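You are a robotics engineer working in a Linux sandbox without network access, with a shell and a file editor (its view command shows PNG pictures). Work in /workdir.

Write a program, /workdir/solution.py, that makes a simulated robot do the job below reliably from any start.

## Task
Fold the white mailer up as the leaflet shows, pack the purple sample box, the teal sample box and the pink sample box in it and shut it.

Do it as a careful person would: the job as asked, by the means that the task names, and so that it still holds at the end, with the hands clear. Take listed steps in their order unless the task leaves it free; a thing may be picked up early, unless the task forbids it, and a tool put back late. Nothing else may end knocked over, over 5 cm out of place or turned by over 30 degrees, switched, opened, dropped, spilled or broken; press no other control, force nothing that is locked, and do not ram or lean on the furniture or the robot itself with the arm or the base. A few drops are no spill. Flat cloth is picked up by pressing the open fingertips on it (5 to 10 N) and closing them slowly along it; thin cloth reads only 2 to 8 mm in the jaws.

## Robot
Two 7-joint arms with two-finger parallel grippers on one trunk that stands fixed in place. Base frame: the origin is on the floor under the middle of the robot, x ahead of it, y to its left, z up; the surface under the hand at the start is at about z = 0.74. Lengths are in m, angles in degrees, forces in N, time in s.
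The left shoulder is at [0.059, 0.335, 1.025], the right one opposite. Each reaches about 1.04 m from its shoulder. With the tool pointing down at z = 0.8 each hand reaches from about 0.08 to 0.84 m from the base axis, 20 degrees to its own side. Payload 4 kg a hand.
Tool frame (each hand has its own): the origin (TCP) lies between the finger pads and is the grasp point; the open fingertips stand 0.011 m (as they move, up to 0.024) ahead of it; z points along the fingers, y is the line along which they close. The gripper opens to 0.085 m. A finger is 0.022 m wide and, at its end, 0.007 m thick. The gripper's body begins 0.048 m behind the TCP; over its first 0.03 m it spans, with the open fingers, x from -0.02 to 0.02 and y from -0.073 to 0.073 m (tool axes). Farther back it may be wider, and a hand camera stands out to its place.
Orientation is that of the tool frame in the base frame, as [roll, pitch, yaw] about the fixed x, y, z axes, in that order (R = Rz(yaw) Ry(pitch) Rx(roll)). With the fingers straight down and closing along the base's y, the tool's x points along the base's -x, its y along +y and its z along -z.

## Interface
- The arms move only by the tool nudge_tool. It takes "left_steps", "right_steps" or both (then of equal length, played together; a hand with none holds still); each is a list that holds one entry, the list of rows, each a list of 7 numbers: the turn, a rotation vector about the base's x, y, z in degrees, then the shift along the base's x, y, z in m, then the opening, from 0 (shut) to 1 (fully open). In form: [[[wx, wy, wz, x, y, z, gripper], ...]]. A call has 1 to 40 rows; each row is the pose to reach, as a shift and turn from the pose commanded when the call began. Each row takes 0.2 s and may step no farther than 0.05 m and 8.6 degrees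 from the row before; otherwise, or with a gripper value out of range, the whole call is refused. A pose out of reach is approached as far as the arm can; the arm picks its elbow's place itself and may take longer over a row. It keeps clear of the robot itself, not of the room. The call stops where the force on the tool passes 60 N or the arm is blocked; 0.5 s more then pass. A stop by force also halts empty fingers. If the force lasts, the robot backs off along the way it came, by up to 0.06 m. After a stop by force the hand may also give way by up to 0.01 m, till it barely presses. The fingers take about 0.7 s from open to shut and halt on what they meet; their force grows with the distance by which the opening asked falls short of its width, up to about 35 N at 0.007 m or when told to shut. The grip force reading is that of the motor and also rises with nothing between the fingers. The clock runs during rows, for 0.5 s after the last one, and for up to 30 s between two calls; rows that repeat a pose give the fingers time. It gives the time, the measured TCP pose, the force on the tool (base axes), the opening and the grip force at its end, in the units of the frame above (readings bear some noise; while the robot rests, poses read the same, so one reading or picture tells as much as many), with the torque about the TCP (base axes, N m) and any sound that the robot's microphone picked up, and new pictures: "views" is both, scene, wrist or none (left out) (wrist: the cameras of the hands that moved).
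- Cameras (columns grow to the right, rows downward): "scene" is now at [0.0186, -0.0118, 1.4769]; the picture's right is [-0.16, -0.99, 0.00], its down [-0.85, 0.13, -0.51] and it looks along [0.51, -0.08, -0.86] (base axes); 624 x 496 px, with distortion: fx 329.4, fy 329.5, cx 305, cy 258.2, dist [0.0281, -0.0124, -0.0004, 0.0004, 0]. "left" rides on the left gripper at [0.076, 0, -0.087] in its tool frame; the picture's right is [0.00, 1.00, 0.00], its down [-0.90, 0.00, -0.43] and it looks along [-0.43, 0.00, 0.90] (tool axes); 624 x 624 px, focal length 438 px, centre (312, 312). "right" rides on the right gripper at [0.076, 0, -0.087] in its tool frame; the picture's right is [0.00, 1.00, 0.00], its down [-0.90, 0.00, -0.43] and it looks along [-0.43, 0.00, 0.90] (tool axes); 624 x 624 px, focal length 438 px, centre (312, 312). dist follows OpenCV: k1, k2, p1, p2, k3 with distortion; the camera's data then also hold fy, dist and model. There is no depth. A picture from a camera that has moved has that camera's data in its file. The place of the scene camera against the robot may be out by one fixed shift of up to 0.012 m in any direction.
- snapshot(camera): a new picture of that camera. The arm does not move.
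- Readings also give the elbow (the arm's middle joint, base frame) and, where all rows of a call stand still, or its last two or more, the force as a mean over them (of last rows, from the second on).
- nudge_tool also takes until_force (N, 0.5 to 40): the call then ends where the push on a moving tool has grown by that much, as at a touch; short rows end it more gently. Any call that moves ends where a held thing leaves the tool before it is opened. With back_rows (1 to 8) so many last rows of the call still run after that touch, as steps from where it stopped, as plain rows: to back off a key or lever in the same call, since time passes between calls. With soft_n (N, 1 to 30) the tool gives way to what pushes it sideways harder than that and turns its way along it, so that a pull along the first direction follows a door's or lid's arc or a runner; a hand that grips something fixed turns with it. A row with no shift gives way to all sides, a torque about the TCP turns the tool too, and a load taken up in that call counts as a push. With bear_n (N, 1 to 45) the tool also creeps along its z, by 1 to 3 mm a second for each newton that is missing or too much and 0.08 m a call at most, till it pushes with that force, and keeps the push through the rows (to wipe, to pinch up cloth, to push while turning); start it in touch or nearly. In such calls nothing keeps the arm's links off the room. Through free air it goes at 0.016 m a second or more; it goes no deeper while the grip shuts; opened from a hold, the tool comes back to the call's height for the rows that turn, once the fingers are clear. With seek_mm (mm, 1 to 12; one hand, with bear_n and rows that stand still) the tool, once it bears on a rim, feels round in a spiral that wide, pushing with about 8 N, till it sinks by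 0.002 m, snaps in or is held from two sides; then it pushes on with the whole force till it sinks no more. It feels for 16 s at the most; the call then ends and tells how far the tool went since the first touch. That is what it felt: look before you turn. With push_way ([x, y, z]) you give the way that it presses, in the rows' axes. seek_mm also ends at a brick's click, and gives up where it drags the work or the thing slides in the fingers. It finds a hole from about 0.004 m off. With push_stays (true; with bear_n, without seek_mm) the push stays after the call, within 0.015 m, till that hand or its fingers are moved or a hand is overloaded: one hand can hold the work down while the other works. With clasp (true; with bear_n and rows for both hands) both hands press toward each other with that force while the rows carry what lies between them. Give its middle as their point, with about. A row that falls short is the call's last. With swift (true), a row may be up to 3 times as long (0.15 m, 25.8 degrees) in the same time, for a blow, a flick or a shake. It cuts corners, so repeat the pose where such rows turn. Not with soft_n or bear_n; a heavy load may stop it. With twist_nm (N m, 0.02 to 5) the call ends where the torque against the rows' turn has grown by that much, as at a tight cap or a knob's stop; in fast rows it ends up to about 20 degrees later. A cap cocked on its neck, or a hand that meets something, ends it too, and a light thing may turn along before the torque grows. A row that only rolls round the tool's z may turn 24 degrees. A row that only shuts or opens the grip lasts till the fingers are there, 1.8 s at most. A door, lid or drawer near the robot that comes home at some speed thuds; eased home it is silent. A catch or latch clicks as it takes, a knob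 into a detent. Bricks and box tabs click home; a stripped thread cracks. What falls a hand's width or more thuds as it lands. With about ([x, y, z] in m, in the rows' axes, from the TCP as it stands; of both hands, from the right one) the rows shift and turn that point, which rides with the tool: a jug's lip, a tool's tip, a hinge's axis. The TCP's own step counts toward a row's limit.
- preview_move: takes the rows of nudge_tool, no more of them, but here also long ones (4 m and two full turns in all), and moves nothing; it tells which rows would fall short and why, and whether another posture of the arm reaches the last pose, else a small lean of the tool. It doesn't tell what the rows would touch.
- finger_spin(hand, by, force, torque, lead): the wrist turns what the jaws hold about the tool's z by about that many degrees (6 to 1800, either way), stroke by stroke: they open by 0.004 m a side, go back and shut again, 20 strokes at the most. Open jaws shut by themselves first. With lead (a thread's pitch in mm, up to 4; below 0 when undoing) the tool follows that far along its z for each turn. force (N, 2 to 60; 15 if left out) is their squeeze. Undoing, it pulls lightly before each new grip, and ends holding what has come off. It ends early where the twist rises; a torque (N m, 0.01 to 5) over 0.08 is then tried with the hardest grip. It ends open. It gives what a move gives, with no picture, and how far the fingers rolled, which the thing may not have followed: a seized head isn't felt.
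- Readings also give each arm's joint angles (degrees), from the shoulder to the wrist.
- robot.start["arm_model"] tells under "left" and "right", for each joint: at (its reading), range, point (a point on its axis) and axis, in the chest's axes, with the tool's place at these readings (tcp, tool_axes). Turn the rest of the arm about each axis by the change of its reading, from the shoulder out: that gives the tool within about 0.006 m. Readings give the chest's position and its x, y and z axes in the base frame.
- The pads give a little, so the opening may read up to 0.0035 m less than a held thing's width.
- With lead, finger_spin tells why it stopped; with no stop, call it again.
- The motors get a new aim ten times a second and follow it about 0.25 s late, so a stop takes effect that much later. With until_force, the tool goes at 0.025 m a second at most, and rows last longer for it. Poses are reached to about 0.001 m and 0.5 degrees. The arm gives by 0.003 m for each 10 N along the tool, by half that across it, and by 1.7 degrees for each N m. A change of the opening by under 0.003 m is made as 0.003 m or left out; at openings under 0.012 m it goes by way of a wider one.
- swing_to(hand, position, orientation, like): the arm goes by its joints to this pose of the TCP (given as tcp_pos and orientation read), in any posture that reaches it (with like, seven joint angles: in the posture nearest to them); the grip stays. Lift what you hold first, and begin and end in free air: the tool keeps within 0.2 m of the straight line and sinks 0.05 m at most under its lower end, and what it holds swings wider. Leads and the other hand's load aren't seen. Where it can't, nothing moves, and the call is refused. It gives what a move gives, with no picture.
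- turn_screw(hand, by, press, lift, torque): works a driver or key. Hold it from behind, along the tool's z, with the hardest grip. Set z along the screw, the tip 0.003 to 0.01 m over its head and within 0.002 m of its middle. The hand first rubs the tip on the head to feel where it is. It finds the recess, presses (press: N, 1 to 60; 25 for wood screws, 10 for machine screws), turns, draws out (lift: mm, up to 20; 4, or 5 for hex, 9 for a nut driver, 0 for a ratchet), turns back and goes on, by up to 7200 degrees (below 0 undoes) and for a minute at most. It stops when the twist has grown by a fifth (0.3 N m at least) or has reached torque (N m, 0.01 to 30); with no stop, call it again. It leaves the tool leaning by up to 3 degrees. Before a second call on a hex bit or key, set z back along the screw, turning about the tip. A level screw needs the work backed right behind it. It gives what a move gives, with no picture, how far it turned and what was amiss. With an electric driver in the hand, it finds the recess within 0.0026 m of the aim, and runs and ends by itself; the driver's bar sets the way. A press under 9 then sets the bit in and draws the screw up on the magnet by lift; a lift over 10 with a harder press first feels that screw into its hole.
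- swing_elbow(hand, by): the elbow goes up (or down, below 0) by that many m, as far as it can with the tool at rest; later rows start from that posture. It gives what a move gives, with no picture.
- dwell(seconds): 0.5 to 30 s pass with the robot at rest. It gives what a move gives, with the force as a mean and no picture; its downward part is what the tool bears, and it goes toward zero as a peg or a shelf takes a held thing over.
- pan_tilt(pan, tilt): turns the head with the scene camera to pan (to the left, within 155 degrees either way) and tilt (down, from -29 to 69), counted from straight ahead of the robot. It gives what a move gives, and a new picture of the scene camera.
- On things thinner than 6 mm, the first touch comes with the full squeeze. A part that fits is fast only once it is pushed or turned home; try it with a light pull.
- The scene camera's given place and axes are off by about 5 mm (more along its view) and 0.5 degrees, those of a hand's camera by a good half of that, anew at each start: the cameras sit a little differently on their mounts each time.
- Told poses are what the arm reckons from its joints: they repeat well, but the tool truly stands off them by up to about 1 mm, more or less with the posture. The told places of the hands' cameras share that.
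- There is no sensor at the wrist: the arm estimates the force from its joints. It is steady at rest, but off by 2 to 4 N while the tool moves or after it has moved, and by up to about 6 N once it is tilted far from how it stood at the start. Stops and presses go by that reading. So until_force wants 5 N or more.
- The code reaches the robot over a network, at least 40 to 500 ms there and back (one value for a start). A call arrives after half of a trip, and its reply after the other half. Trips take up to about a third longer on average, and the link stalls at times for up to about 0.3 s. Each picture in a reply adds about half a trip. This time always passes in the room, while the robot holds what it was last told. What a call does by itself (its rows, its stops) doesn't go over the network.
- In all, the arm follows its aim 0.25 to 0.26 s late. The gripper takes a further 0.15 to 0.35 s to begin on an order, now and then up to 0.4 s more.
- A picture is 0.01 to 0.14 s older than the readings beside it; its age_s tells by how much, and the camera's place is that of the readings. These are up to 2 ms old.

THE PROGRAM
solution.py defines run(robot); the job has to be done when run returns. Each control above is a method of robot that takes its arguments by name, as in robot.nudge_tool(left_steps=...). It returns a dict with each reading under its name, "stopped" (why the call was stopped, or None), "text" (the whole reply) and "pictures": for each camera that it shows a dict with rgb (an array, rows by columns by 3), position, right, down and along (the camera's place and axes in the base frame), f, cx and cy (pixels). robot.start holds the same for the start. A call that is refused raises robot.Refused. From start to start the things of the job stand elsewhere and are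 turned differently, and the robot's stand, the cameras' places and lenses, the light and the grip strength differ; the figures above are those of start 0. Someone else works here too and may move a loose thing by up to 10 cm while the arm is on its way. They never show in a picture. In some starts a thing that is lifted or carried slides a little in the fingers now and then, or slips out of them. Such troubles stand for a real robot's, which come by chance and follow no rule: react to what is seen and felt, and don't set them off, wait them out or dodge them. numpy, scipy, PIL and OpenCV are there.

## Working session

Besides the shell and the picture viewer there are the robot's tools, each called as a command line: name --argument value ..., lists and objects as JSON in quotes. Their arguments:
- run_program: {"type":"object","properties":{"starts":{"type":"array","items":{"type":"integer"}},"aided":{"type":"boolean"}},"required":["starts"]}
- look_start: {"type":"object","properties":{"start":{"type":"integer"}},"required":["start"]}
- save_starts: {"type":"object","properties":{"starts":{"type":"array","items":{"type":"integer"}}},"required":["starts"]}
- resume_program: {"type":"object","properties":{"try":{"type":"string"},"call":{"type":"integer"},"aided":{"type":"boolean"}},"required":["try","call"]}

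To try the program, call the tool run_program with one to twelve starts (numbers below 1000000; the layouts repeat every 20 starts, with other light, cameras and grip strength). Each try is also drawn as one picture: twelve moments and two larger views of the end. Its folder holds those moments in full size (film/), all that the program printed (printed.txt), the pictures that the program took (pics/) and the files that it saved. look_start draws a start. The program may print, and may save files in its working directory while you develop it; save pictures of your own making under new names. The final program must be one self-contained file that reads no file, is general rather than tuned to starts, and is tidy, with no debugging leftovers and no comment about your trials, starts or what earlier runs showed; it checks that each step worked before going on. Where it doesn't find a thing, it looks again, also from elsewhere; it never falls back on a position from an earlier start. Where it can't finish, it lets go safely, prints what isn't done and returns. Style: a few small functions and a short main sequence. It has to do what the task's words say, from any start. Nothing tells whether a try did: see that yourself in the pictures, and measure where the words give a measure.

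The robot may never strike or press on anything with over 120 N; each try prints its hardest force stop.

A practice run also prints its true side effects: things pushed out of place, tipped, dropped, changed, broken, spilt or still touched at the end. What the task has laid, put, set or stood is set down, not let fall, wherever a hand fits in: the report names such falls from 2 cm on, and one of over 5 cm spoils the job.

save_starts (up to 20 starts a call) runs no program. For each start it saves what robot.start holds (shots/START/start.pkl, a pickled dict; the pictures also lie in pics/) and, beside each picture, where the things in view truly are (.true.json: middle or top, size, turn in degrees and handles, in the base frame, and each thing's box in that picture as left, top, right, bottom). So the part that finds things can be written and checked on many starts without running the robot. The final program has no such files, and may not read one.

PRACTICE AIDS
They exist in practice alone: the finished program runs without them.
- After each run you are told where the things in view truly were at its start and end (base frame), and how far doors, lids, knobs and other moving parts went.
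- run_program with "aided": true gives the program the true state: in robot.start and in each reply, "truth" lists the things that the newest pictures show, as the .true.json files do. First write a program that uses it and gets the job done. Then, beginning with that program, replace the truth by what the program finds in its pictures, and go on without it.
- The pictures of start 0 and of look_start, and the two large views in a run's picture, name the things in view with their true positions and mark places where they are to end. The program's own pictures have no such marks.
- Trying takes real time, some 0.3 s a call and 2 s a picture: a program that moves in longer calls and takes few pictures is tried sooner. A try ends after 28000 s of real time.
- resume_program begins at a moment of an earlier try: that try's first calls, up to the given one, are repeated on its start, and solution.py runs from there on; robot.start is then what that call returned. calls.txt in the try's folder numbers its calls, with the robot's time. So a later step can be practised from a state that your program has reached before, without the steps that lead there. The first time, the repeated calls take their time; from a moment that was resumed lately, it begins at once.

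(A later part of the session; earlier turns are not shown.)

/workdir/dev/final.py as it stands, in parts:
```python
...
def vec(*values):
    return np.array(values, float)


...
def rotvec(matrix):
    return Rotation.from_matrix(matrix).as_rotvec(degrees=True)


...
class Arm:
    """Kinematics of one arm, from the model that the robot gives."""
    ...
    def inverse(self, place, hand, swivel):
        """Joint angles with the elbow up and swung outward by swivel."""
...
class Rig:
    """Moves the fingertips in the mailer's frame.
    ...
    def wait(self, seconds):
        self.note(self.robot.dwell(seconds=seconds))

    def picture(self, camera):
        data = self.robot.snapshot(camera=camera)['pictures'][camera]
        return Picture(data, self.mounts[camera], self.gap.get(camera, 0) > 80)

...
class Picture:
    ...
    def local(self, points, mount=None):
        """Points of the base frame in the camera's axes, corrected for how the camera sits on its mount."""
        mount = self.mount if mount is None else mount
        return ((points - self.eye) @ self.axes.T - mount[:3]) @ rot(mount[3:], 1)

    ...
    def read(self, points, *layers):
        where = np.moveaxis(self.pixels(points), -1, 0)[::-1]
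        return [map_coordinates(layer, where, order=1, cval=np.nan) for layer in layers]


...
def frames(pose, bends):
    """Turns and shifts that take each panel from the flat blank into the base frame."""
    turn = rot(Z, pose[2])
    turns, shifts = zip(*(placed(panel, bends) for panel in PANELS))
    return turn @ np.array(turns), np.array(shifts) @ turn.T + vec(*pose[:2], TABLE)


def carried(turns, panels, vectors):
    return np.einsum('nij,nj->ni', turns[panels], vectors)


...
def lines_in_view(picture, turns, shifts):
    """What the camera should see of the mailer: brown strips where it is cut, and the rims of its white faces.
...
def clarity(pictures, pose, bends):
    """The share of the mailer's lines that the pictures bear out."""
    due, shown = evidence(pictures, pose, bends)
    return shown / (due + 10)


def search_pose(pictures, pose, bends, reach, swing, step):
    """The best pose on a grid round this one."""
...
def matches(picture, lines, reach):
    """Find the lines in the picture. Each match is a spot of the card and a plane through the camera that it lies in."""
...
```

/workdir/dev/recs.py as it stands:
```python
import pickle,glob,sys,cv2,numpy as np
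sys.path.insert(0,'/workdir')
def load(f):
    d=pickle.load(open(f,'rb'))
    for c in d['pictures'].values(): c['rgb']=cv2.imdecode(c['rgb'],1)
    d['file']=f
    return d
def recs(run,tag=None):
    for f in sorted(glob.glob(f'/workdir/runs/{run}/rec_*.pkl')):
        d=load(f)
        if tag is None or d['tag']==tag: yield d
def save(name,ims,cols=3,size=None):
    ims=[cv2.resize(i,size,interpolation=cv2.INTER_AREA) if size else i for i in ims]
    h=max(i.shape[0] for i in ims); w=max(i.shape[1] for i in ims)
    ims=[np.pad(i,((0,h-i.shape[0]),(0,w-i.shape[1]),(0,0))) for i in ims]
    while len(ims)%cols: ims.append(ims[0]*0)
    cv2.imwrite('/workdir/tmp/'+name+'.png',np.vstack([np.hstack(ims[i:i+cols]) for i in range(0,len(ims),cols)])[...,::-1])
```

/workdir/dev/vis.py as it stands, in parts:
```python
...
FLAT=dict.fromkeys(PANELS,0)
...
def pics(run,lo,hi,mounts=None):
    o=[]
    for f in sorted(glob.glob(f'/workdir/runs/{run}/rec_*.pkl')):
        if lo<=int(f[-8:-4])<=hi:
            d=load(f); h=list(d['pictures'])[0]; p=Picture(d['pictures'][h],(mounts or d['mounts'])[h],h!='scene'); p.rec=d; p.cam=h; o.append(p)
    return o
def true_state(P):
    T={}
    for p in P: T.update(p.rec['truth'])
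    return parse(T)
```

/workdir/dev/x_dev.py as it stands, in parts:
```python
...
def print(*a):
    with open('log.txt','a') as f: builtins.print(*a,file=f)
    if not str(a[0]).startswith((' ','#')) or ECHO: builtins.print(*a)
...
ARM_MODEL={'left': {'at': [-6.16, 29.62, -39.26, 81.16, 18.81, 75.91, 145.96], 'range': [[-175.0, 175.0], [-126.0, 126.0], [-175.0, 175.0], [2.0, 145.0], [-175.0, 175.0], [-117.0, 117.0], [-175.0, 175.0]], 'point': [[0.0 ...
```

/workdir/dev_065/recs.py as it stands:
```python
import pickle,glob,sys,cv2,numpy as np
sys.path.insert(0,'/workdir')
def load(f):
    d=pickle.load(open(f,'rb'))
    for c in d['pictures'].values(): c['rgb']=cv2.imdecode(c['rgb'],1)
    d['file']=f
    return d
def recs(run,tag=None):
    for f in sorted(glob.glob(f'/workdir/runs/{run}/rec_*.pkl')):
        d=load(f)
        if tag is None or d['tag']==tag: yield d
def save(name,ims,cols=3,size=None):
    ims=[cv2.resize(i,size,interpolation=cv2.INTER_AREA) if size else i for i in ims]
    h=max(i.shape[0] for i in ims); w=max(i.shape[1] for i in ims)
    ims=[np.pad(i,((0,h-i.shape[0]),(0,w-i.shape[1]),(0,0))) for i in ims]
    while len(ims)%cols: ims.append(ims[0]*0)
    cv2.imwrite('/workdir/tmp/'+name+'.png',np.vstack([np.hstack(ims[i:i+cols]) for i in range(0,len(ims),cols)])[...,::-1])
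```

View /workdir/tmp/a.png

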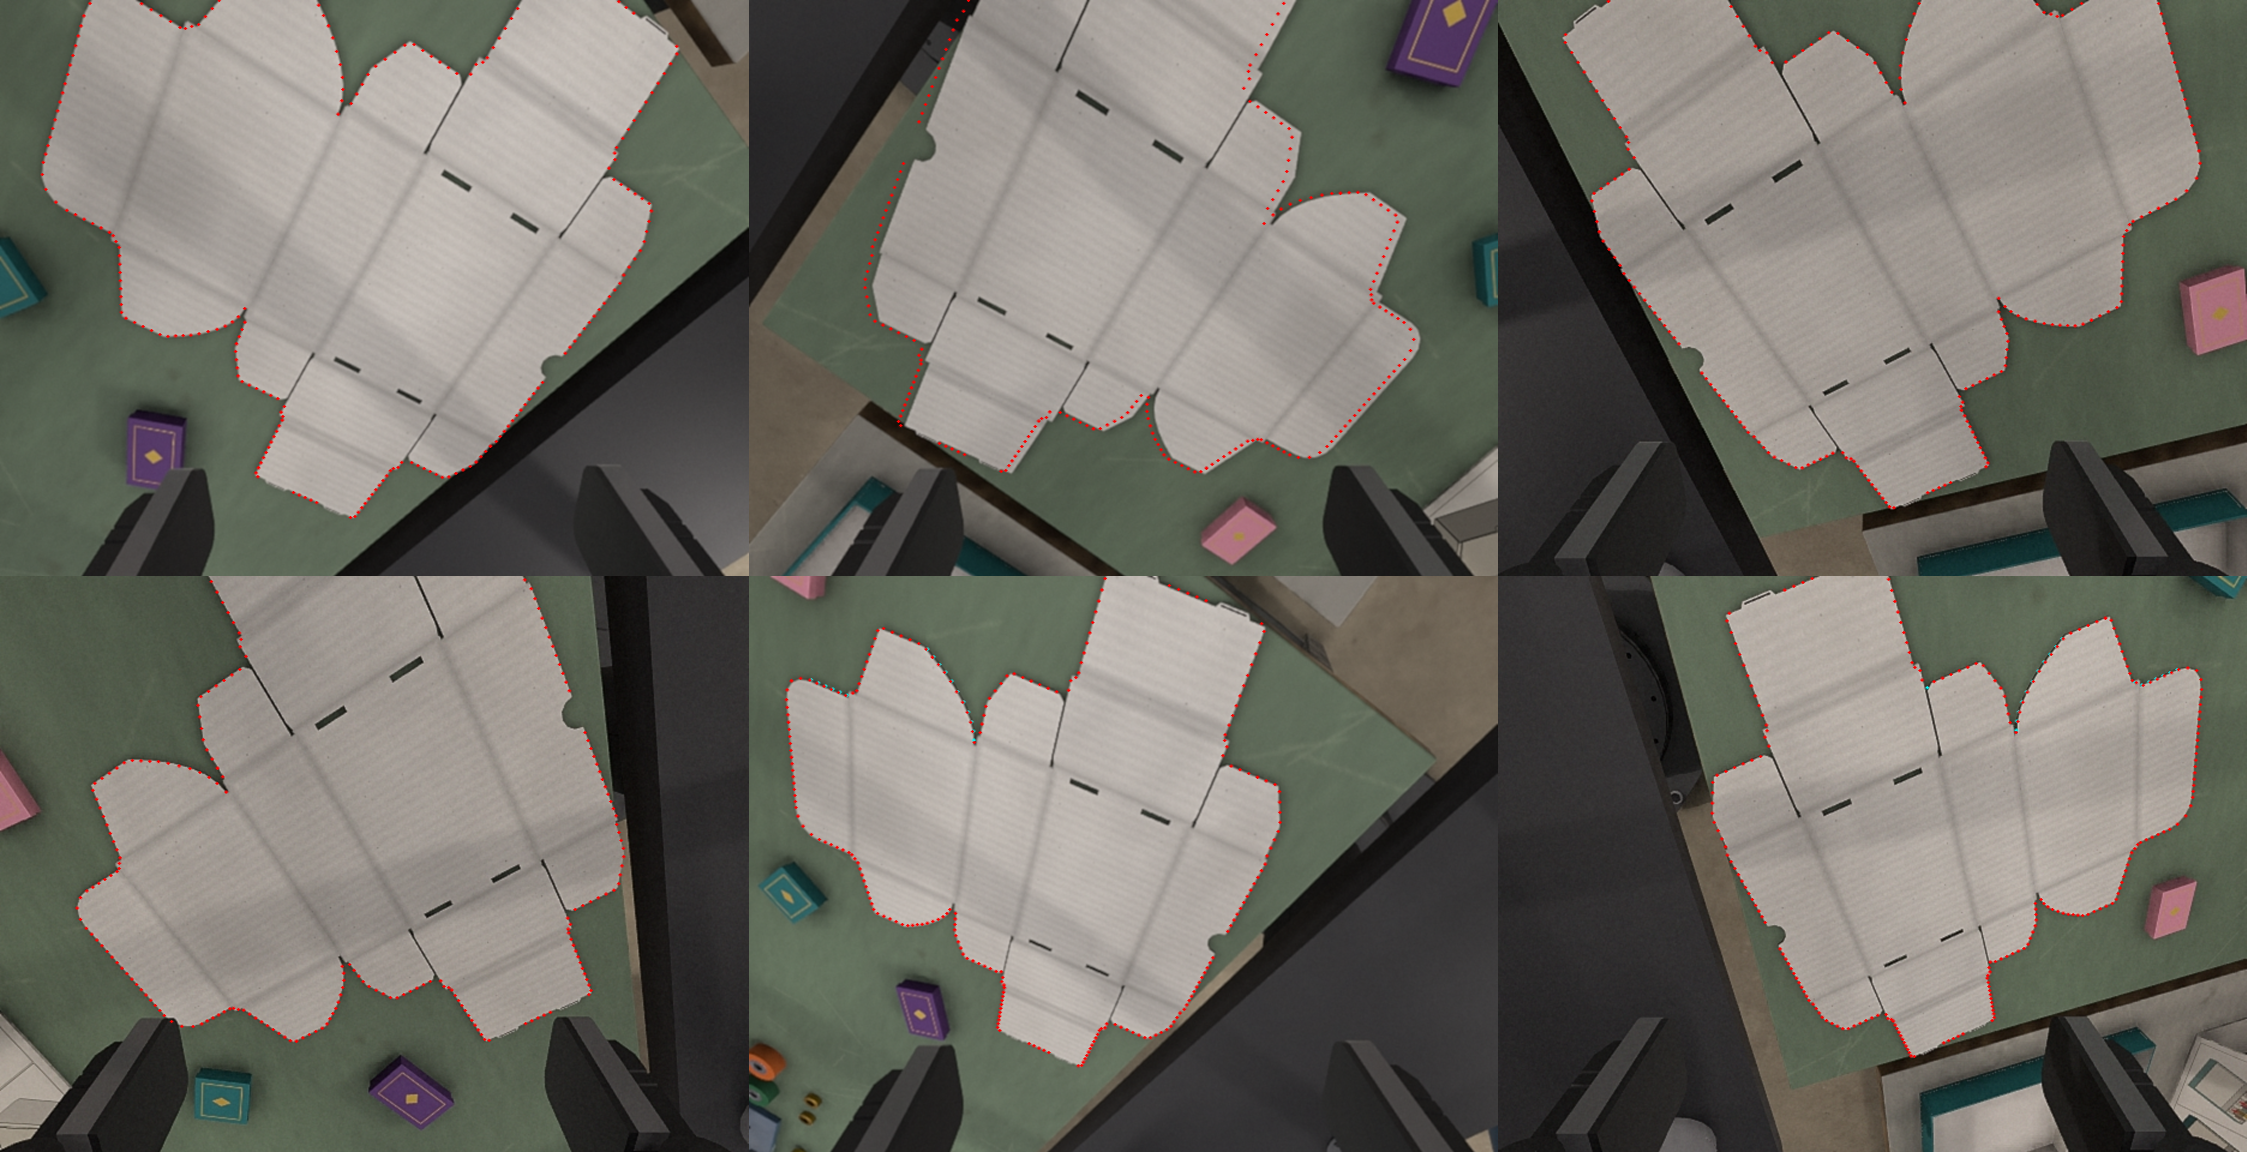

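```bash
cd /workdir; dev/py <<'EOF'
from vis import *
np.set_printoptions(precision=2)
for s in (28,23,24,26,27,29):
    run=f'068_start{s}'; M=pics(run,50,60)[0].rec['mounts']
    P=pics(run,6,33,M); tp=true_state(P)[0]
    for p in P[:4]:
        pl,H=p.rec['hands'][p.cam]
        print(s,p.cam,p.data.get('age_s'),'cam moved since last reading',p.eye-(pl+H@[76,0,-87]),np.linalg.norm(rotvec(p.axes.T@np.array([[0,1,0],[-.9026,0,-.4305],[-.4305,0,.9026]])@H.T)).round(2),round(clarity([p],pics(run,50,60)[0].rec['pose'],FLAT),2))
EOF
sed -n 1,16p runs/068_start28/calls.txt | cut -c1-200
```

```text
28 right 0.05 cam moved since last reading [-0.04  0.56 -0.73] 0.11 0.94
28 right 0.055 cam moved since last reading [-0.4   1.23 -0.63] 0.03 0.05
28 left 0.04 cam moved since last reading [-1.53 -0.83 -0.7 ] 0.11 0.94
28 left 0.028 cam moved since last reading [-2.11 -0.8  -1.03] 0.04 0.93
23 right 0.074 cam moved since last reading [-0.45 -1.21 -0.9 ] 0.14 0.9
23 right 0.071 cam moved since last reading [-0.59  0.25  0.33] 0.19 0.93
23 left 0.094 cam moved since last reading [ 0.57 -0.82 -0.5 ] 0.15 0.89
23 left 0.088 cam moved since last reading [ 0.71 -1.73 -1.67] 0.18 0.93
24 right 0.015 cam moved since last reading [ 0.69  0.7  -1.23] 0.14 0.94
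24 right 0.015 cam moved since last reading [ 0.17  1.16 -0.76] 0.06 0.03
24 left 0.044 cam moved since last reading [-1.51  0.83 -0.73] 0.13 0.94
24 left 0.041 cam moved since last reading [-1.54 -0.2  -0.27] 0.08 0.93
26 right 0.03 cam moved since last reading [-0.13 -0.65 -1.16] 0.02 0.94
26 right 0.041 cam moved since last reading [-0.83 -0.26 -0.27] 0.22 0.93
26 left 0.034 cam moved since last reading [ 1.65  0.34 -0.17] 0.15 0.94
26 left 0.029 cam moved since last reading [ 2.31  0.45 -0.1 ] 0.32 0.93
27 right 0.024 cam moved since last reading [ 0.74  0.19 -0.87] 0.02 0.94
27 right 0.015 cam moved since last reading [ 0.5   0.71 -1.13] 0.04 0.93
27 left 0.027 cam moved since last reading [-1.08  0.79 -0.43] 0.09 0.94
27 left 0.016 cam moved since last reading [-1.3   0.55 -0.43] 0.13 0.93
29 right 0.028 cam moved since last reading [ 0.58 -0.23 -0.5 ] 0.34 0.94
29 right 0.04 cam moved since last reading [ 0.48  0.74 -0.53] 0.04 0.91
29 left 0.039 cam moved since last reading [-0.56  1.66 -0.63] 0.04 0.94
29 left 0.04 cam moved since last reading [-1.08  0.64 -0.43] 0.07 0.93
1 1.3 s nudge_tool
2 2.2 s nudge_tool
3 10.8 s swing_to
4 19.3 s swing_to
5 19.4 s snapshot
6 23.1 s swing_to
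7 25.7 s nudge_tool
8 25.8 s snapshot
9 28.4 s nudge_tool
10 39.0 s swing_to
11 41.8 s nudge_tool
12 41.9 s snapshot
13 44.8 s nudge_tool
14 46.3 s nudge_tool
15 53.3 s swing_to
16 59.2 s swing_to
```

```bash
cd /workdir; dev/py <<'EOF'
from vis import *
np.set_printoptions(precision=2)
A={h:Arm(ARM_MODEL[h],[0,0,1.0248]) for h in('left','right')}
for s in (28,24,26):
    run=f'068_start{s}'; d=pics(run,50,60)[0].rec; M=d['mounts']
    P=pics(run,6,33,M); p=P[1]; print(s,'mount',M['right'],'pose',d['pose'],true_state(P)[0])
    pose=d['pose']; m=M['right'].copy(); p.mount=m
    for reach in (14,10,8,6,4,3,2):
        turns,shifts=frames(pose,FLAT); found=list(matches(p,lines_in_view(p,turns,shifts),reach))
        f=lambda v:np.r_[np.concatenate([np.sum(p.local(carried(turns,pa,sp)+shifts[pa],v)*n,1) for pa,sp,n in found])]
        m[:]=least_squares(f,m,loss='soft_l1').x
    print('   alone',m,clarity([p],pose,FLAT))
    pl,H=p.rec['hands']['right']; q=A['right'].inverse(pl,H,25); print('   q',q,'wrist',pl-H[:,2]*310,'cam',p.eye)
    print(open(glob.glob(f'runs/{run}/pics/*_right.json')[0]).read()[:0],sorted(glob.glob(f'runs/{run}/pics/*'))[:8])
EOF
dev/lg 068_start24 | head -30 | cut -c1-150
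```

```text
28 mount [-0.28 -1.08 -1.33  0.08 -0.06  0.2 ] pose [328.08 -74.52 -76.69] [331.02 -73.2  -76.8 ]
   alone [-9.2  -1.43 -1.55  0.14  0.27  0.4 ] 0.9283603828815948
   q [ 24.29  16.82 -25.    87.52   7.39  77.48  83.71] wrist [ 363.33  -47.27 1360.3 ] cam [ 310.4    7.8 1136.4]
 ['runs/068_start28/pics/000_left.json', 'runs/068_start28/pics/000_left.png', 'runs/068_start28/pics/000_right.json', 'runs/068_start28/pics/000_right.png', 'runs/068_start28/pics/000_scene.json', 'runs/068_start28/pics/000_scene.png', 'runs/068_start28/pics/007_scene.json', 'runs/068_start28/pics/007_scene.png']
24 mount [ 1.33  0.97  0.1  -0.04  0.02 -0.14] pose [348.34 -37.19 -66.19] [350.02 -37.19 -65.85]
   alone [-2.2  -1.14 -0.19 -0.02 -0.06 -0.23] 0.9296634787061436
   q [ 28.16  23.89 -25.    77.68   9.79  80.49  90.03] wrist [ 392.74   -4.48 1360.8 ] cam [ 331.9   43.3 1137.3]
 ['runs/068_start24/pics/000_left.json', 'runs/068_start24/pics/000_left.png', 'runs/068_start24/pics/000_right.json', 'runs/068_start24/pics/000_right.png', 'runs/068_start24/pics/000_scene.json', 'runs/068_start24/pics/000_scene.png', 'runs/068_start24/pics/007_scene.json', 'runs/068_start24/pics/007_scene.png']
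26 mount [ 0.51  0.64  2.85  0.04  0.05 -0.1 ] pose [336.76 -91.67 -73.34] [336.22 -91.59 -73.11]
   alone [ 1.81  2.1   3.41  0.15 -0.01 -0.15] 0.9286363492842746
   q [ 22.72  17.38 -25.    86.9    7.54  77.57  88.83] wrist [ 374.84  -54.14 1359.7 ] cam [ 318.    -3.6 1136.3]
 ['runs/068_start26/pics/000_left.json', 'runs/068_start26/pics/000_left.png', 'runs/068_start26/pics/000_right.json', 'runs/068_start26/pics/000_right.png', 'runs/068_start26/pics/000_scene.json', 'runs/068_start26/pics/000_scene.png', 'runs/068_start26/pics/007_scene.json', 'runs/068_start26/pics/007_scene.png']
## survey 33 93s cpu2 q0.73/0.83 [348.3 -37.2 -66.2] | err [-1.6 0. -0.3] 
## raise_front-1 55 155s cpu3 q0.90 [347.5 -38.6 -66.3] front=52 | err [-1.2 -0.1 -0.2] 
## push_front-1 76 203s cpu3 q0.91 [351.1 -36.7 -67.5] front=70 RFE=-7 LFE=-7 | err [-1.9 0.1 -0.5] 
## push_front-1 99 256s cpu3 q0.92 [351.4 -36.6 -67.5] front=84 | err [-1.6 -0.1 -0.5] 
 ! 115 right hand out of reach, : row 13 (row 13: joint 6, 7 at its end (1 is at the shoulder); short by 0.004 m and 1.0 degrees)
## lift_back-1 120 327s cpu4 q0.94 [352. -37.5 -68.7] back=36 | err [-1.4 0.1 -0.] 
## push_back-1 139 372s cpu4 q0.90 [351.7 -37.6 -68.8] back=76 | err [-1.2 0.2 0.1] 
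## fold_ears1 174 468s cpu7 q0.91 [353.5 -36.3 -68.2] front=79 back=60 RFE=92 RBE=80 | err [-1.6 0.4 -0.1] 
## fold_ears-1 208 568s cpu7 q0.90 [354.5 -36.4 -68.6] LFE=91 LBE=80 | err [-1.2 -0.4 -0.4] 
## right_back-1 227 612s cpu4 q0.89 [354.3 -36.3 -68.6] back=77 | err [-1.4 -0.3 -0.4] 
## raise_side1 251 667s cpu4 q0.87 [353.5 -35.4 -68.7] RO=49 RI=27 | err [-1.6 0.4 0.2] 
## roll_side1 289 772s cpu10 q0.89 [354.2 -33. -68.5] front=84 back=89 RBE=90 RO=90 RT=93 RI=86 | err [-1.4 0.1 -0.4] RT+24 RI-22
## roll_side1 329 889s cpu55 q0.43/0.42/0.82 [353.6 -33.6 -68.5] back=76 RBE=79 RO=52 RT=70 RI=40 | err [-1.5 -0.6 -0.4] RI-25 RT+22
## roll_side1 366 1013s cpu12 q0.87 [359.2 -32.7 -65.7] RFE=82 RBE=84 RT=52 RI=55 | err [-1.2 0. 0.1] RI-10 RT+10 RFE-7 RBE+4
## roll_side1 403 1124s cpu11 q0.86 [363.3 -30.9 -63.8] RFE=85 RT=49 RI=59 | err [-1.4 -0. 0.2] RI-6 RT+6 RFE-4 RBE+4
 ! 430 heard: click, click
## roll_side1 440 1239s cpu10 q0.85 [363.3 -28. -64.3] front=88 back=90 RFE=90 RBE=90 RO=90 RT=93 RI=86 | err [-1. 0.7 0.] 
## raise_side-1 465 1302s cpu4 q0.86 [359.9 -28. -64.4] LBE=85 LO=48 LI=28 | err [-0.9 0.8 -0.1] 
 ! 495 heard: click, click
## roll_side-1 504 1386s cpu12 q0.79 [357.1 -27.4 -65.] LBE=90 LO=90 LT=93 LI=86 | err [-0.6 0.6 -0.1] 
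 seen 512 (array([202.7, 205.9, -0.]), 76)
 seen 512 (array([202.7, 205.9, -0.]), 76)
 seen 519 (array([202.7, 204.7, -0.]), 76)
 seen 521 (array([202.7, 204.3, -0.]), 76)
 seen 523 (array([202.5, 204.4, -0.]), 77)
 in hand 525 [-0. 1.5 -0.8]
 in hand 529 [-0. -1.3 -1.2]
## pack_purple-1 547 1468s cpu1 q0.77 [356.9 -27.6 -65.1] pu | err [-0.8 0.4 -0.3] pu[-39.4 16.2 11.]t0
 seen 555 (array([155.2, 316.5, -0.]), 47)
 seen 555 (array([155.2, 316.5, -0.]), 47)
```

```bash
cd /workdir; cat > dev/t1.py <<'EOF'
def run(robot):
    g=Rig(robot); g.pose=vec(328,-74,-76.8)
    print('x',g.reply['right_joint angles'],g.reply['right_wrist_force'],g.reply['right_tcp_pos'],g.reply['left_tcp_pos'],g.reply['left_elbow'],g.reply['right_elbow'])
    for k in range(4):
        p=g.picture('right'); print('x',p.data['age_s'],p.eye,search_pose([p],g.pose,g.bends,12,0,2),g.robot.last['text'][:200])
        g.wait(.5); print('x',g.reply['right_joint angles'],g.reply['right_wrist_force'],g.reply['right_tcp_pos'])
EOF
dev/mk dev/t1.py
```

```text
(no output)
```

resume_program --try "068_start28" --call 11

```text
start 28: the program ran to its end; ended at 47 s after 8 calls; force stops 0; side effects: none; picture: runs/069_start28/film.png
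truly, at the start (base frame, m): white mailer middle [0.331, -0.073, 0.741], turned -77.0 degrees; purple sample box middle [0.411, 0.185, 0.748], turned 121.0 degrees; white mailer inside top [0.335, -0.072, 0.743], turned -77.0 degrees; teal sample box middle [0.583, 0.136, 0.748], turned -116.0 degrees; pink sample box middle [0.627, -0.176, 0.748], turned -85.0 degrees; white mailer left lid wing middle [0.478, 0.064, 0.741], turned to 0.0 degrees (shut 90.0, open 0.0); white mailer right lid wing middle [0.524, -0.131, 0.741], turned to 0.0 degrees (shut 90.0, open 0.0); white mailer right back ear middle [0.44, -0.161, 0.741], turned to 0.0 degrees (shut 90.0, open 0.0); white mailer left back ear middle [0.39, 0.053, 0.741], turned to 0.0 degrees (shut 90.0, open 0.0); white mailer right wall top middle [0.366, -0.224, 0.741], turned to 0.0 degrees (shut 90.0, open 0.0); white mailer right outer wall middle [0.358, -0.19, 0.741], turned to -0.0 degrees (shut 90.0, open 0.0); white mailer tuck flap middle [0.581, -0.015, 0.741], turned to -0.0 degrees (shut 90.0, open 0.0); white mailer right inner wall middle [0.374, -0.258, 0.741], turned to 0.0 degrees (shut 90.0, open 0.0); white mailer lid middle [0.501, -0.034, 0.741], turned to -0.0 degrees (shut 90.0, open 0.0); white mailer back wall middle [0.417, -0.053, 0.741], turned to -0.0 degrees (shut 90.0, open 0.0); white mailer left inner wall middle [0.288, 0.111, 0.741], turned to 0.0 degrees (shut 90.0, open 0.0)
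truly, at the end (base frame, m): white mailer middle [0.331, -0.073, 0.741], turned -77.0 degrees; purple sample box middle [0.411, 0.185, 0.748], turned 121.0 degrees; white mailer inside top [0.335, -0.072, 0.743], turned -77.0 degrees; teal sample box middle [0.583, 0.136, 0.748], turned -116.0 degrees; pink sample box middle [0.627, -0.176, 0.748], turned -85.0 degrees; white mailer back wall middle [0.417, -0.053, 0.741], turned to -0.0 degrees (shut 90.0, open 0.0); white mailer left back ear middle [0.39, 0.053, 0.741], turned to 0.0 degrees (shut 90.0, open 0.0); white mailer left outer wall middle [0.304, 0.043, 0.741], turned to -0.0 degrees (shut 90.0, open 0.0); white mailer front wall middle [0.246, -0.093, 0.741], turned to 0.0 degrees (shut 90.0, open 0.0); white mailer right back ear middle [0.44, -0.161, 0.741], turned to 0.0 degrees (shut 90.0, open 0.0); white mailer lid middle [0.501, -0.034, 0.741], turned to -0.0 degrees (shut 90.0, open 0.0); white mailer right outer wall middle [0.358, -0.19, 0.741], turned to -0.0 degrees (shut 90.0, open 0.0); white mailer left wall top middle [0.296, 0.077, 0.741], turned to 0.0 degrees (shut 90.0, open 0.0); white mailer left front ear middle [0.222, 0.014, 0.741], turned to -0.0 degrees (shut 90.0, open 0.0); white mailer left lid wing middle [0.478, 0.064, 0.741], turned to 0.0 degrees (shut 90.0, open 0.0); white mailer right wall top middle [0.366, -0.224, 0.741], turned to 0.0 degrees (shut 90.0, open 0.0)
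truly, parts that move: white mailer left lid wing turns from 90 (shut) to 0 (open) degrees: 0 at the start, 0 to 0 on the way, 0 at the end; white mailer right lid wing turns from 90 (shut) to 0 (open) degrees: 0 at the start, 0 to 0 on the way, 0 at the end; white mailer right back ear turns from 90 (shut) to 0 (open) degrees: 0 at the start, 0 to 0 on the way, 0 at the end; white mailer left back ear turns from 90 (shut) to 0 (open) degrees: 0 at the start, 0 to 0 on the way, 0 at the end; white mailer right wall top turns from 90 (shut) to 0 (open) degrees: 0 at the start, 0 to 0 on the way, 0 at the end; white mailer right outer wall turns from 90 (shut) to 0 (open) degrees: -0 at the start, -0 to -0 on the way, -0 at the end; white mailer tuck flap turns from 90 (shut) to 0 (open) degrees: -0 at the start, -0 to -0 on the way, -0 at the end; white mailer right inner wall turns from 90 (shut) to 0 (open) degrees: 0 at the start, 0 to 0 on the way, 0 at the end
x [15.4, 18.9, -38.1, 87.2, 12.0, 78.2, 79.2] [-0.5, 1.7, 0.5] [0.3632, -0.0489, 1.0505] [0.4401, 0.3, 1.0504] [0.1419, 0.3569, 1.4368] [0.189, -0.3012, 1.4239]
x 0.055 [ 310.6    7.6 1136.4] [334.  -72.  -76.8] taken
x [15.4, 18.9, -38.1, 87.2, 12.0, 78.2, 79.2] [-0.5, 2.0, 0.7] [0.3633, -0.0489, 1.0506]
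x 0.043 [ 310.6    7.7 1136.5] [334.  -72.  -76.8] taken
x [15.4, 18.9, -38.1, 87.2, 12.0, 78.2, 79.2] [-0.4, 2.1, 0.7] [0.3633, -0.0489, 1.0506]
x 0.042 [ 310.6    7.7 1136.5] [334.  -72.  -76.8] taken
x [15.4, 18.9, -38.1, 87.2, 12.0, 78.2, 79.2] [-0.4, 1.9, 0.6] [0.3633, -0.0489, 1.0506]
x 0.054 [ 310.6    7.7 1136.5] [334.  -72.  -76.8] taken
x [15.4, 18.9, -38.1, 87.2, 12.0, 78.2, 79.2] [-0.5, 2.2, 0.8] [0.3633, -0.0489, 1.0506]
```

```bash
cd /workdir; dev/py <<'EOF'
from vis import *
np.set_printoptions(precision=1)
def alone(p,pose):
    for reach in (14,10,8,6,4,3,2):
        turns,shifts=frames(pose,FLAT); found=list(matches(p,lines_in_view(p,turns,shifts),reach))
        def f(v):
            turns,shifts=frames(v,FLAT); return np.concatenate([np.sum(p.local(carried(turns,pa,sp)+shifts[pa])*n,1) for pa,sp,n in found])
        pose=least_squares(f,pose,loss='soft_l1').x
    return pose
for s in (28,24,26,23,27,29):
    run=f'068_start{s}'; M={h:np.zeros(6) for h in('left','right','scene')}
    P=pics(run,6,33,M); tp=true_state(P)[0]
    E=[alone(p,tp)-tp for p in P]
    print(s,*E,'| mean R',(E[0]+E[1])/2,'L',(E[2]+E[3])/2)
EOF
```

```text
28 [-4.2 -0.6  0.4] [3.7 0.7 0.4] [-4.7  4.5 -0.1] [-1.  -6.9 -0.1] [-4.8  0.8  0.4] [-6.   5.5 -0.1] | mean R [-0.3  0.   0.4] L [-2.8 -1.2 -0.1]
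24 [ 0.2  0.7 -0.5] [ 0.9  2.  -0.5] [-2.5  1.8 -0.2] [-0.6 -2.  -0.2] [ 0.2 -0.3 -0.5] [-3.6  2.1 -0.2] | mean R [ 0.6  1.4 -0.5] L [-1.6 -0.1 -0.2]
26 [ 1.2  0.3 -0.4] [-1.7 -0.  -0.4] [-0.7 -3.9  0. ] [3.6 3.2 0.1] [ 1.6 -0.5 -0.4] [ 0.1 -3.6  0. ] | mean R [-0.3  0.2 -0.4] L [ 1.5 -0.3  0.1]
23 [-1.4  3.8 -0.2] [ 0.8 -3.2 -0.2] [-1.1  3.6  0.5] [ 1.2 -4.2  0.3] [-1.3  4.6 -0.2] [-1.5  5.3  0.3] | mean R [-0.3  0.3 -0.2] L [ 0.  -0.3  0.4]
27 [ 1.8 -0.8  0. ] [-1.4  1.4  0.1] [-1.8  0.1  0.1] [-0.8  0.1  0.2] [ 1.  -1.2  0. ] [-1.9  1.   0.2] | mean R [0.2 0.3 0. ] L [-1.3  0.1  0.2]
29 [-2.8  1.9  0.1] [4.2 0.5 0.1] [-4.8  0.5 -0.2] [ 2.5  1.6 -0.2] [-2.1  2.7  0.1] [-4.8  0.5 -0.3] | mean R [0.7 1.2 0.1] L [-1.1  1.1 -0.2]
```

```bash
cd /workdir; for s in 23 27 29; do echo "== $s"; dev/lg 068_start$s | grep -v "seen\|in hand\|click" | sed 's/nudge_tool//; s/cpu[0-9]* //' | cut -c1-140 | awk 'NR<=16 || /cut|pack_pink|press/' ; done; mv() { awk -v a=$2 -v b=$3 '$1>=a && $1<=b' runs/$1/moves.txt | sed 's/  */ /g; s/\[ /[/g; s/ \]/]/g'; }; echo; mv 068_start24 252 289
```

```text
== 23
## survey 33 97s q0.65/0.96 [408.4 -46.3 -95.8] | err [-0.2 0.4 0.] 
## raise_front-1 55 163s q0.91 [407.7 -47.6 -96.2] front=53 | err [-0.1 -0. 0.] 
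## push_front-1 76 214s q0.92 [409.9 -47.7 -96.9] front=74 RFE=-7 LFE=-6 | err [-0.4 0. 0.1] 
## push_front-1 99 267s q0.92 [410. -47.6 -96.9] front=86 | err [-0.3 0.1 0.] 
## lift_back1 121 344s q0.94 [410.6 -46.7 -95.7] back=37 | err [-0.2 0.3 0.1] 
## push_back1 139 392s q0.91 [410.7 -46.8 -95.7] back=76 | err [-0.4 0.1 0.1] 
## fold_ears-1 174 494s q0.91 [414.2 -47.7 -96.6] front=79 back=60 LFE=94 LBE=81 | err [0.1 -0.1 0.1] 
## fold_ears1 208 597s q0.89 [415.6 -47.5 -96.3] RFE=90 RBE=80 | err [-0.5 -0.4 -0.1] 
## right_back1 228 649s q0.90 [415.5 -47.5 -96.3] back=76 | err [-0.6 -0.5 -0.1] 
## raise_side1 252 709s q0.88 [414.4 -47.6 -96.5] RO=48 RI=28 | err [0.6 -0.5 -0.3] 
## roll_side1 289 817s q0.85 [414.6 -47.2 -96.] front=88 back=88 RBE=90 RO=90 RT=93 RI=86 | err [0.1 -0.1 -0.1] 
## raise_side-1 314 883s q0.83 [413.7 -46.7 -96.1] LBE=85 LO=49 LI=30 | err [-0.1 0.4 0.1] 
## roll_side-1 349 962s q0.77 [412.9 -46.5 -96.6] LFE=90 LBE=90 LO=90 LT=93 LI=86 | err [0.3 -0.1 -0.4] 
## pack_purple-1 392 1051s q0.77 [412.7 -46.6 -96.6] pu | err [0. -0.3 -0.4] pu[-38.5 14. 11.]t0
## pack_teal-1 435 1142s q0.77 [412.9 -46.5 -96.6] pute | err [0.2 -0.2 -0.4] pu[-38.4 13.8 11.]t0 te[32.9 24.1 11.]t0
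## pack_pink1 478 1221s q0.77 [412.8 -46.3 -96.7] pipute | err [0.1 0.1 -0.5] pu[-38.1 13.9 11.]t0 te[33.1 24.3 11.]t0 pi[21.6 -23.4 11.]t0
## press_lid1 584 1508s q0.82 [415.4 -45. -96.2] lid=84 tuck=91 SHUT | err [-1.2 0. -0.3] lid-8
== 27
## survey 33 92s q0.74/0.97 [332.3 95.9 -98.2] | err [-0.7 0.2 0.1] 
## raise_front1 54 155s q0.91 [331.4 96.9 -98.] front=53 | err [-0.6 0.9 0.] 
## push_front1 76 205s q0.92 [342.7 94.6 -95.1] front=83 | err [-0.3 0.6 0.] 
## push_front1 98 254s q0.92 [343. 94.7 -95.] front=86 RFE=-8 LFE=-8 | err [-0.3 0.7 0.1] 
## lift_back1 120 326s q0.94 [343.7 95.9 -92.7] back=36 | err [-0.6 0.9 0.3] 
## push_back1 139 376s q0.91 [344. 96. -92.7] back=76 | err [-0.2 0.9 0.2] 
## fold_ears-1 174 475s q0.91 [346.6 95.3 -93.4] front=79 back=56 LFE=92 LBE=79 | err [-0.8 0.5 0.3] 
## fold_ears1 208 578s q0.89 [346.9 96.2 -93.5] front=82 back=59 RFE=90 RBE=81 | err [-0.5 1. 0.2] 
## right_back1 227 627s q0.90 [347. 96.1 -93.5] back=76 | err [-0.2 0.9 0.2] 
## raise_side1 251 682s q0.87 [346. 95.2 -93.5] RO=49 RI=30 | err [-0.4 0.7 0.2] 
## roll_side1 286 772s q0.89 [358.2 92. -87.3] front=88 back=90 RBE=90 RO=90 RT=93 RI=86 | err [-0.6 0.9 0.5] 
## raise_side-1 310 835s q0.84 [357.2 92.4 -86.9] LBE=85 LO=48 LI=28 | err [-0.1 1.3 0.2] 
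## roll_side-1 346 916s q0.77 [356.8 95. -87.2] LFE=90 LBE=90 LO=90 LT=93 LI=86 | err [-0.2 1. 0.6] 
## pack_purple-1 389 1004s q0.77 [357. 94.8 -87.3] pu | err [-0. 0.8 0.5] pu[-39.7 12.9 11.]t0
## pack_teal-1 432 1080s q0.77 [356.5 94.9 -87.3] pute | err [-0.5 0.9 0.6] te[32.3 28. 11.]t0 pu[-39.5 13.4 11.]t0
## pack_pink1 475 1165s q0.77 [356.9 94.7 -87.2] pipute | err [-0.1 0.7 0.6] pi[22.5 -26. 11.]t0 te[32.1 27.6 11.]t0 pu[-39.7 13.1 11.]t0
## press_lid-1 581 1442s q0.82 [359.8 96.6 -87.6] lid=84 tuck=91 SHUT | err [-1.9 1. 0.2] lid-7
== 29
## survey 33 103s q0.80/0.97 [319.6 42.2 -96.2] | err [-0.7 1.2 -0.] 
## raise_front1 54 170s q0.90 [319.4 42.8 -95.8] front=52 | err [-0.6 1.2 0.1] 
## push_front1 75 225s q0.92 [322.1 42.3 -95.1] front=73 RFE=-8 LFE=-8 | err [-1. 1.3 -0.] 
## push_front1 96 279s q0.92 [322.1 42.4 -95.1] front=86 | err [-1. 1.4 -0.] 
## lift_back1 117 356s q0.95 [323.4 43.3 -93.7] back=38 | err [-0.7 1. 0.] 
## push_back1 136 409s q0.91 [323.4 43.2 -93.7] back=76 | err [-0.8 0.5 0.] 
## fold_ears-1 170 516s q0.90 [324.9 42.6 -94.1] front=81 back=57 LFE=91 LBE=80 | err [-0.6 0.5 -0.1] 
## fold_ears1 204 623s q0.89 [325.4 42.9 -94.] back=60 RFE=89 RBE=82 | err [-0.7 0.9 -0.] 
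## right_back1 224 676s q0.90 [325.5 42.9 -93.9] back=77 | err [-0.2 0.9 0.1] 
## raise_side1 248 738s q0.88 [323.9 42.9 -94.3] RO=49 RI=30 | err [-0.6 0.9 -0.3] 
## roll_side1 285 851s q0.83 [329. 42.9 -92.2] front=88 back=89 RBE=90 RO=90 RT=93 RI=86 | err [-0.7 0.8 -0.] 
## raise_side-1 309 921s q0.84 [328.1 43. -91.9] LBE=85 LO=49 LI=27 | err [0.2 0.9 -0.1] 
## roll_side-1 344 1009s q0.77 [328.6 44. -92.] LBE=90 LO=90 LT=93 LI=86 | err [-0.4 0.6 -0.1] 
## pack_purple-1 387 1107s q0.77 [328.3 44.1 -91.9] pu | err [-0.7 0.8 -0.1] pu[-39.3 12.3 11.]t0
## pack_teal-1 430 1193s q0.77 [328.6 44.1 -91.9] pute | err [-0.4 0.7 -0.1] te[33.3 24.5 11.]t0 pu[-39.4 13. 11.]t0
## pack_pink1 473 1278s q0.77 [328.4 43.9 -91.8] pipute | err [-0.6 0.6 0.] te[33.2 24.7 11.]t0 pi[21.7 -24.7 11.]t0 pu[-41.5 13.3 11.]t0
## press_lid-1 583 1594s q0.82 [329.7 47. -92.9] lid=83 tuck=90 SHUT | err [-1.7 1. 0.] lid-8

256 [692] hold_back:10 L p[-85.1 25.4 80.8] e[1.3 -0.7 -0.6] F[-0.3 -2.1 2.3] g32
257 [695] hold_back:11 L p[-86.1 26.2 46.4] e[0.3 0.1 -0.] F[-1.8 -1.2 1.] g3
258 [696] hold_back:14 L p[-86.2 15.1 36.2] e[0.2 0.2 -0.1] F[-1.6 -0.3 -0.7] g3
259 [698] bear:5 L p[-85.9 13.5 34.3] e[0.6 -1.4 6.] F[-5.4 -3.2 11.9] g3
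260 [698] bear:5 L p[-85.9 13.5 34.3] e[0.6 -1.4 8.4] F[-6.1 -3. 15.9] g3
261 [699] hold_back:18 L p[-86.4 17.2 36.6] e[0.1 0.1 1.1] F[-3.9 -1.3 1.1] g3
262 [700] hold_back:19 L p[-86.4 17. 36.7] e[0.1 0. 0.2] F[-2.9 -1.4 -1.] g3
263 [703] reach_ridge:8 R p[91.8 -11. 82.] e[-0.2 1. 0.5] F[2.1 -1.6 0.7] g0
264 [705] reach_ridge:12 R p[83.6 -11.1 71.5] e[0.4 0.9 2.9] F[2.7 -1.5 9.] g0
265 [707] flatten_ridge:1 R p[79.4 -11.4 67.2] e[2.9 0.6 17.] F[10. -8.6 39.9] g0
267 [714] flatten_ridge:4 R p[139.6 -11.3 125.2] e[-0.4 0.7 0.2] F[-0.8 -0.3 0.7] g0
268 [719] roll_over:3 R p[103.8 -18.5 61.6] e[-0.4 0.6 0.2] F[3.1 0.1 1.4] g56
269 [722] roll_over:4 R p[64.4 -19.6 64.5] e[-0.1 -0.3 -0.1] F[4.4 -0.8 2.2] g48
270 [725] roll_over:5 R p[68.6 -18.7 40.1] e[0. 1. 1.4] F[1.8 -1.4 4.9] g35
271 [729] roll_over:6 R p[81.2 -18.4 32.4] e[-3.8 1.6 2.8] F[-5.8 -0.4 8.9] g17
272 [729] pinch_wall:6 R p[81.3 -18.4 32.7] e[-3.7 1.6 3.1] F[-5.6 -0.4 9.1] g16
273 [732] pinch_wall:8 R p[83.6 -18.5 30.9] e[-1.4 1.5 1.3] F[-2.5 1.1 3.3] g16
274 [733] pinch_wall:6 R p[84.2 -18.7 31.] e[-0.8 1.3 1.4] F[-1.9 2.1 3.5] g9
275 [735] pinch_wall:8 R p[84.6 -19.6 29.2] e[-0.4 0.4 -0.4] F[0. 0.3 0.7] g16
276 [736] pinch_wall:11 R p[84.2 -19.3 29.6] e[-0.8 0.7 0.] F[0.4 -0.4 0.9] g45
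277 [737] pinch_wall:12 R p[84.6 -20. 90.5] e[-0.4 0. 0.9] F[0.3 0.4 -0.7] g45
278 [739] seat_tabs:1 R p[81.8 -9.7 70.3] e[-0.2 0.3 0.3] F[0.2 -1.1 2.] g0
279 [741] seat_tabs:2 R p[81.7 -9.4 67.5] e[-0.3 0.6 15.5] F[2.7 -9.6 36.9] g0
280 [742] seat_tabs:3 R p[81.2 -10. 100.2] e[-0.8 0. 0.2] F[0.8 -0.2 0.9] g0
```

```bash
cd /workdir; ls dev runs | head -120; wc -l dev/*.py
```

```text
dev:
a_model.py
b_rig.py
c_steps.py
chk.py
d_close.py
dry.py
e.py
e1.py
e2.py
e3.py
e4.py
e5.py
e6.py
e7.py
final.py
kin.py
layouts.py
lg
lib.py
mk
old
ops.py
outline.py
py
recs.py
res
samp.py
state.py
t1.py
v_sight.py
vis.py
w_samples.py
x_dev.py

runs:
002_start0
003_start0
004_start0
005_start19
006_start19
007_start19
008_start19
009_start19
010_start19
011_start19
012_start19
013_start19
014_start19
015_start19
016_start19
017_start19
018_start19
019_start19
020_start19
021_start19
022_start19
023_start19
024_start19
025_start19
026_start19
027_start19
028_start19
029_start19
030_start19
031_start19
032_start19
033_start19
034_start19
035_start19
036_start19
037_start19
038_start19
039_start19
040_start19
041_start19
042_start19
043_start19
044_start19
045_start19
046_start19
047_start19
048_start19
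049_start19
050_start19
051_start19
052_start0
052_start18
052_start2
052_start4
053_start0
053_start2
054_start0
055_start0
056_start0
057_start0
058_start0
059_start0
060_start11
060_start18
060_start2
060_start5
061_start11
062_start2
063_start0
063_start11
063_start2
063_start5
064_start2
065_start21
065_start33
065_start39
066_start21
066_start33
067_start21
068_start23
068_start24
068_start26
068_start27
068_start28
   140 dev/a_model.py
   167 dev/b_rig.py
   370 dev/c_steps.py
    59 dev/chk.py
   218 dev/d_close.py
    56 dev/dry.py
    24 dev/e.py
    11 dev/e1.py
    19 dev/e2.py
    19 dev/e3.py
    15 dev/e4.py
    19 dev/e5.py
    16 dev/e6.py
     3 dev/e7.py
  1181 dev/final.py
    20 dev/kin.py
    20 dev/layouts.py
   134 dev/lib.py
    22 dev/ops.py
    37 dev/outline.py
    17 dev/recs.py
    33 dev/samp.py
     1 dev/state.py
     6 dev/t1.py
   217 dev/v_sight.py
    47 dev/vis.py
    69 dev/w_samples.py
    97 dev/x_dev.py
  3037 total
```

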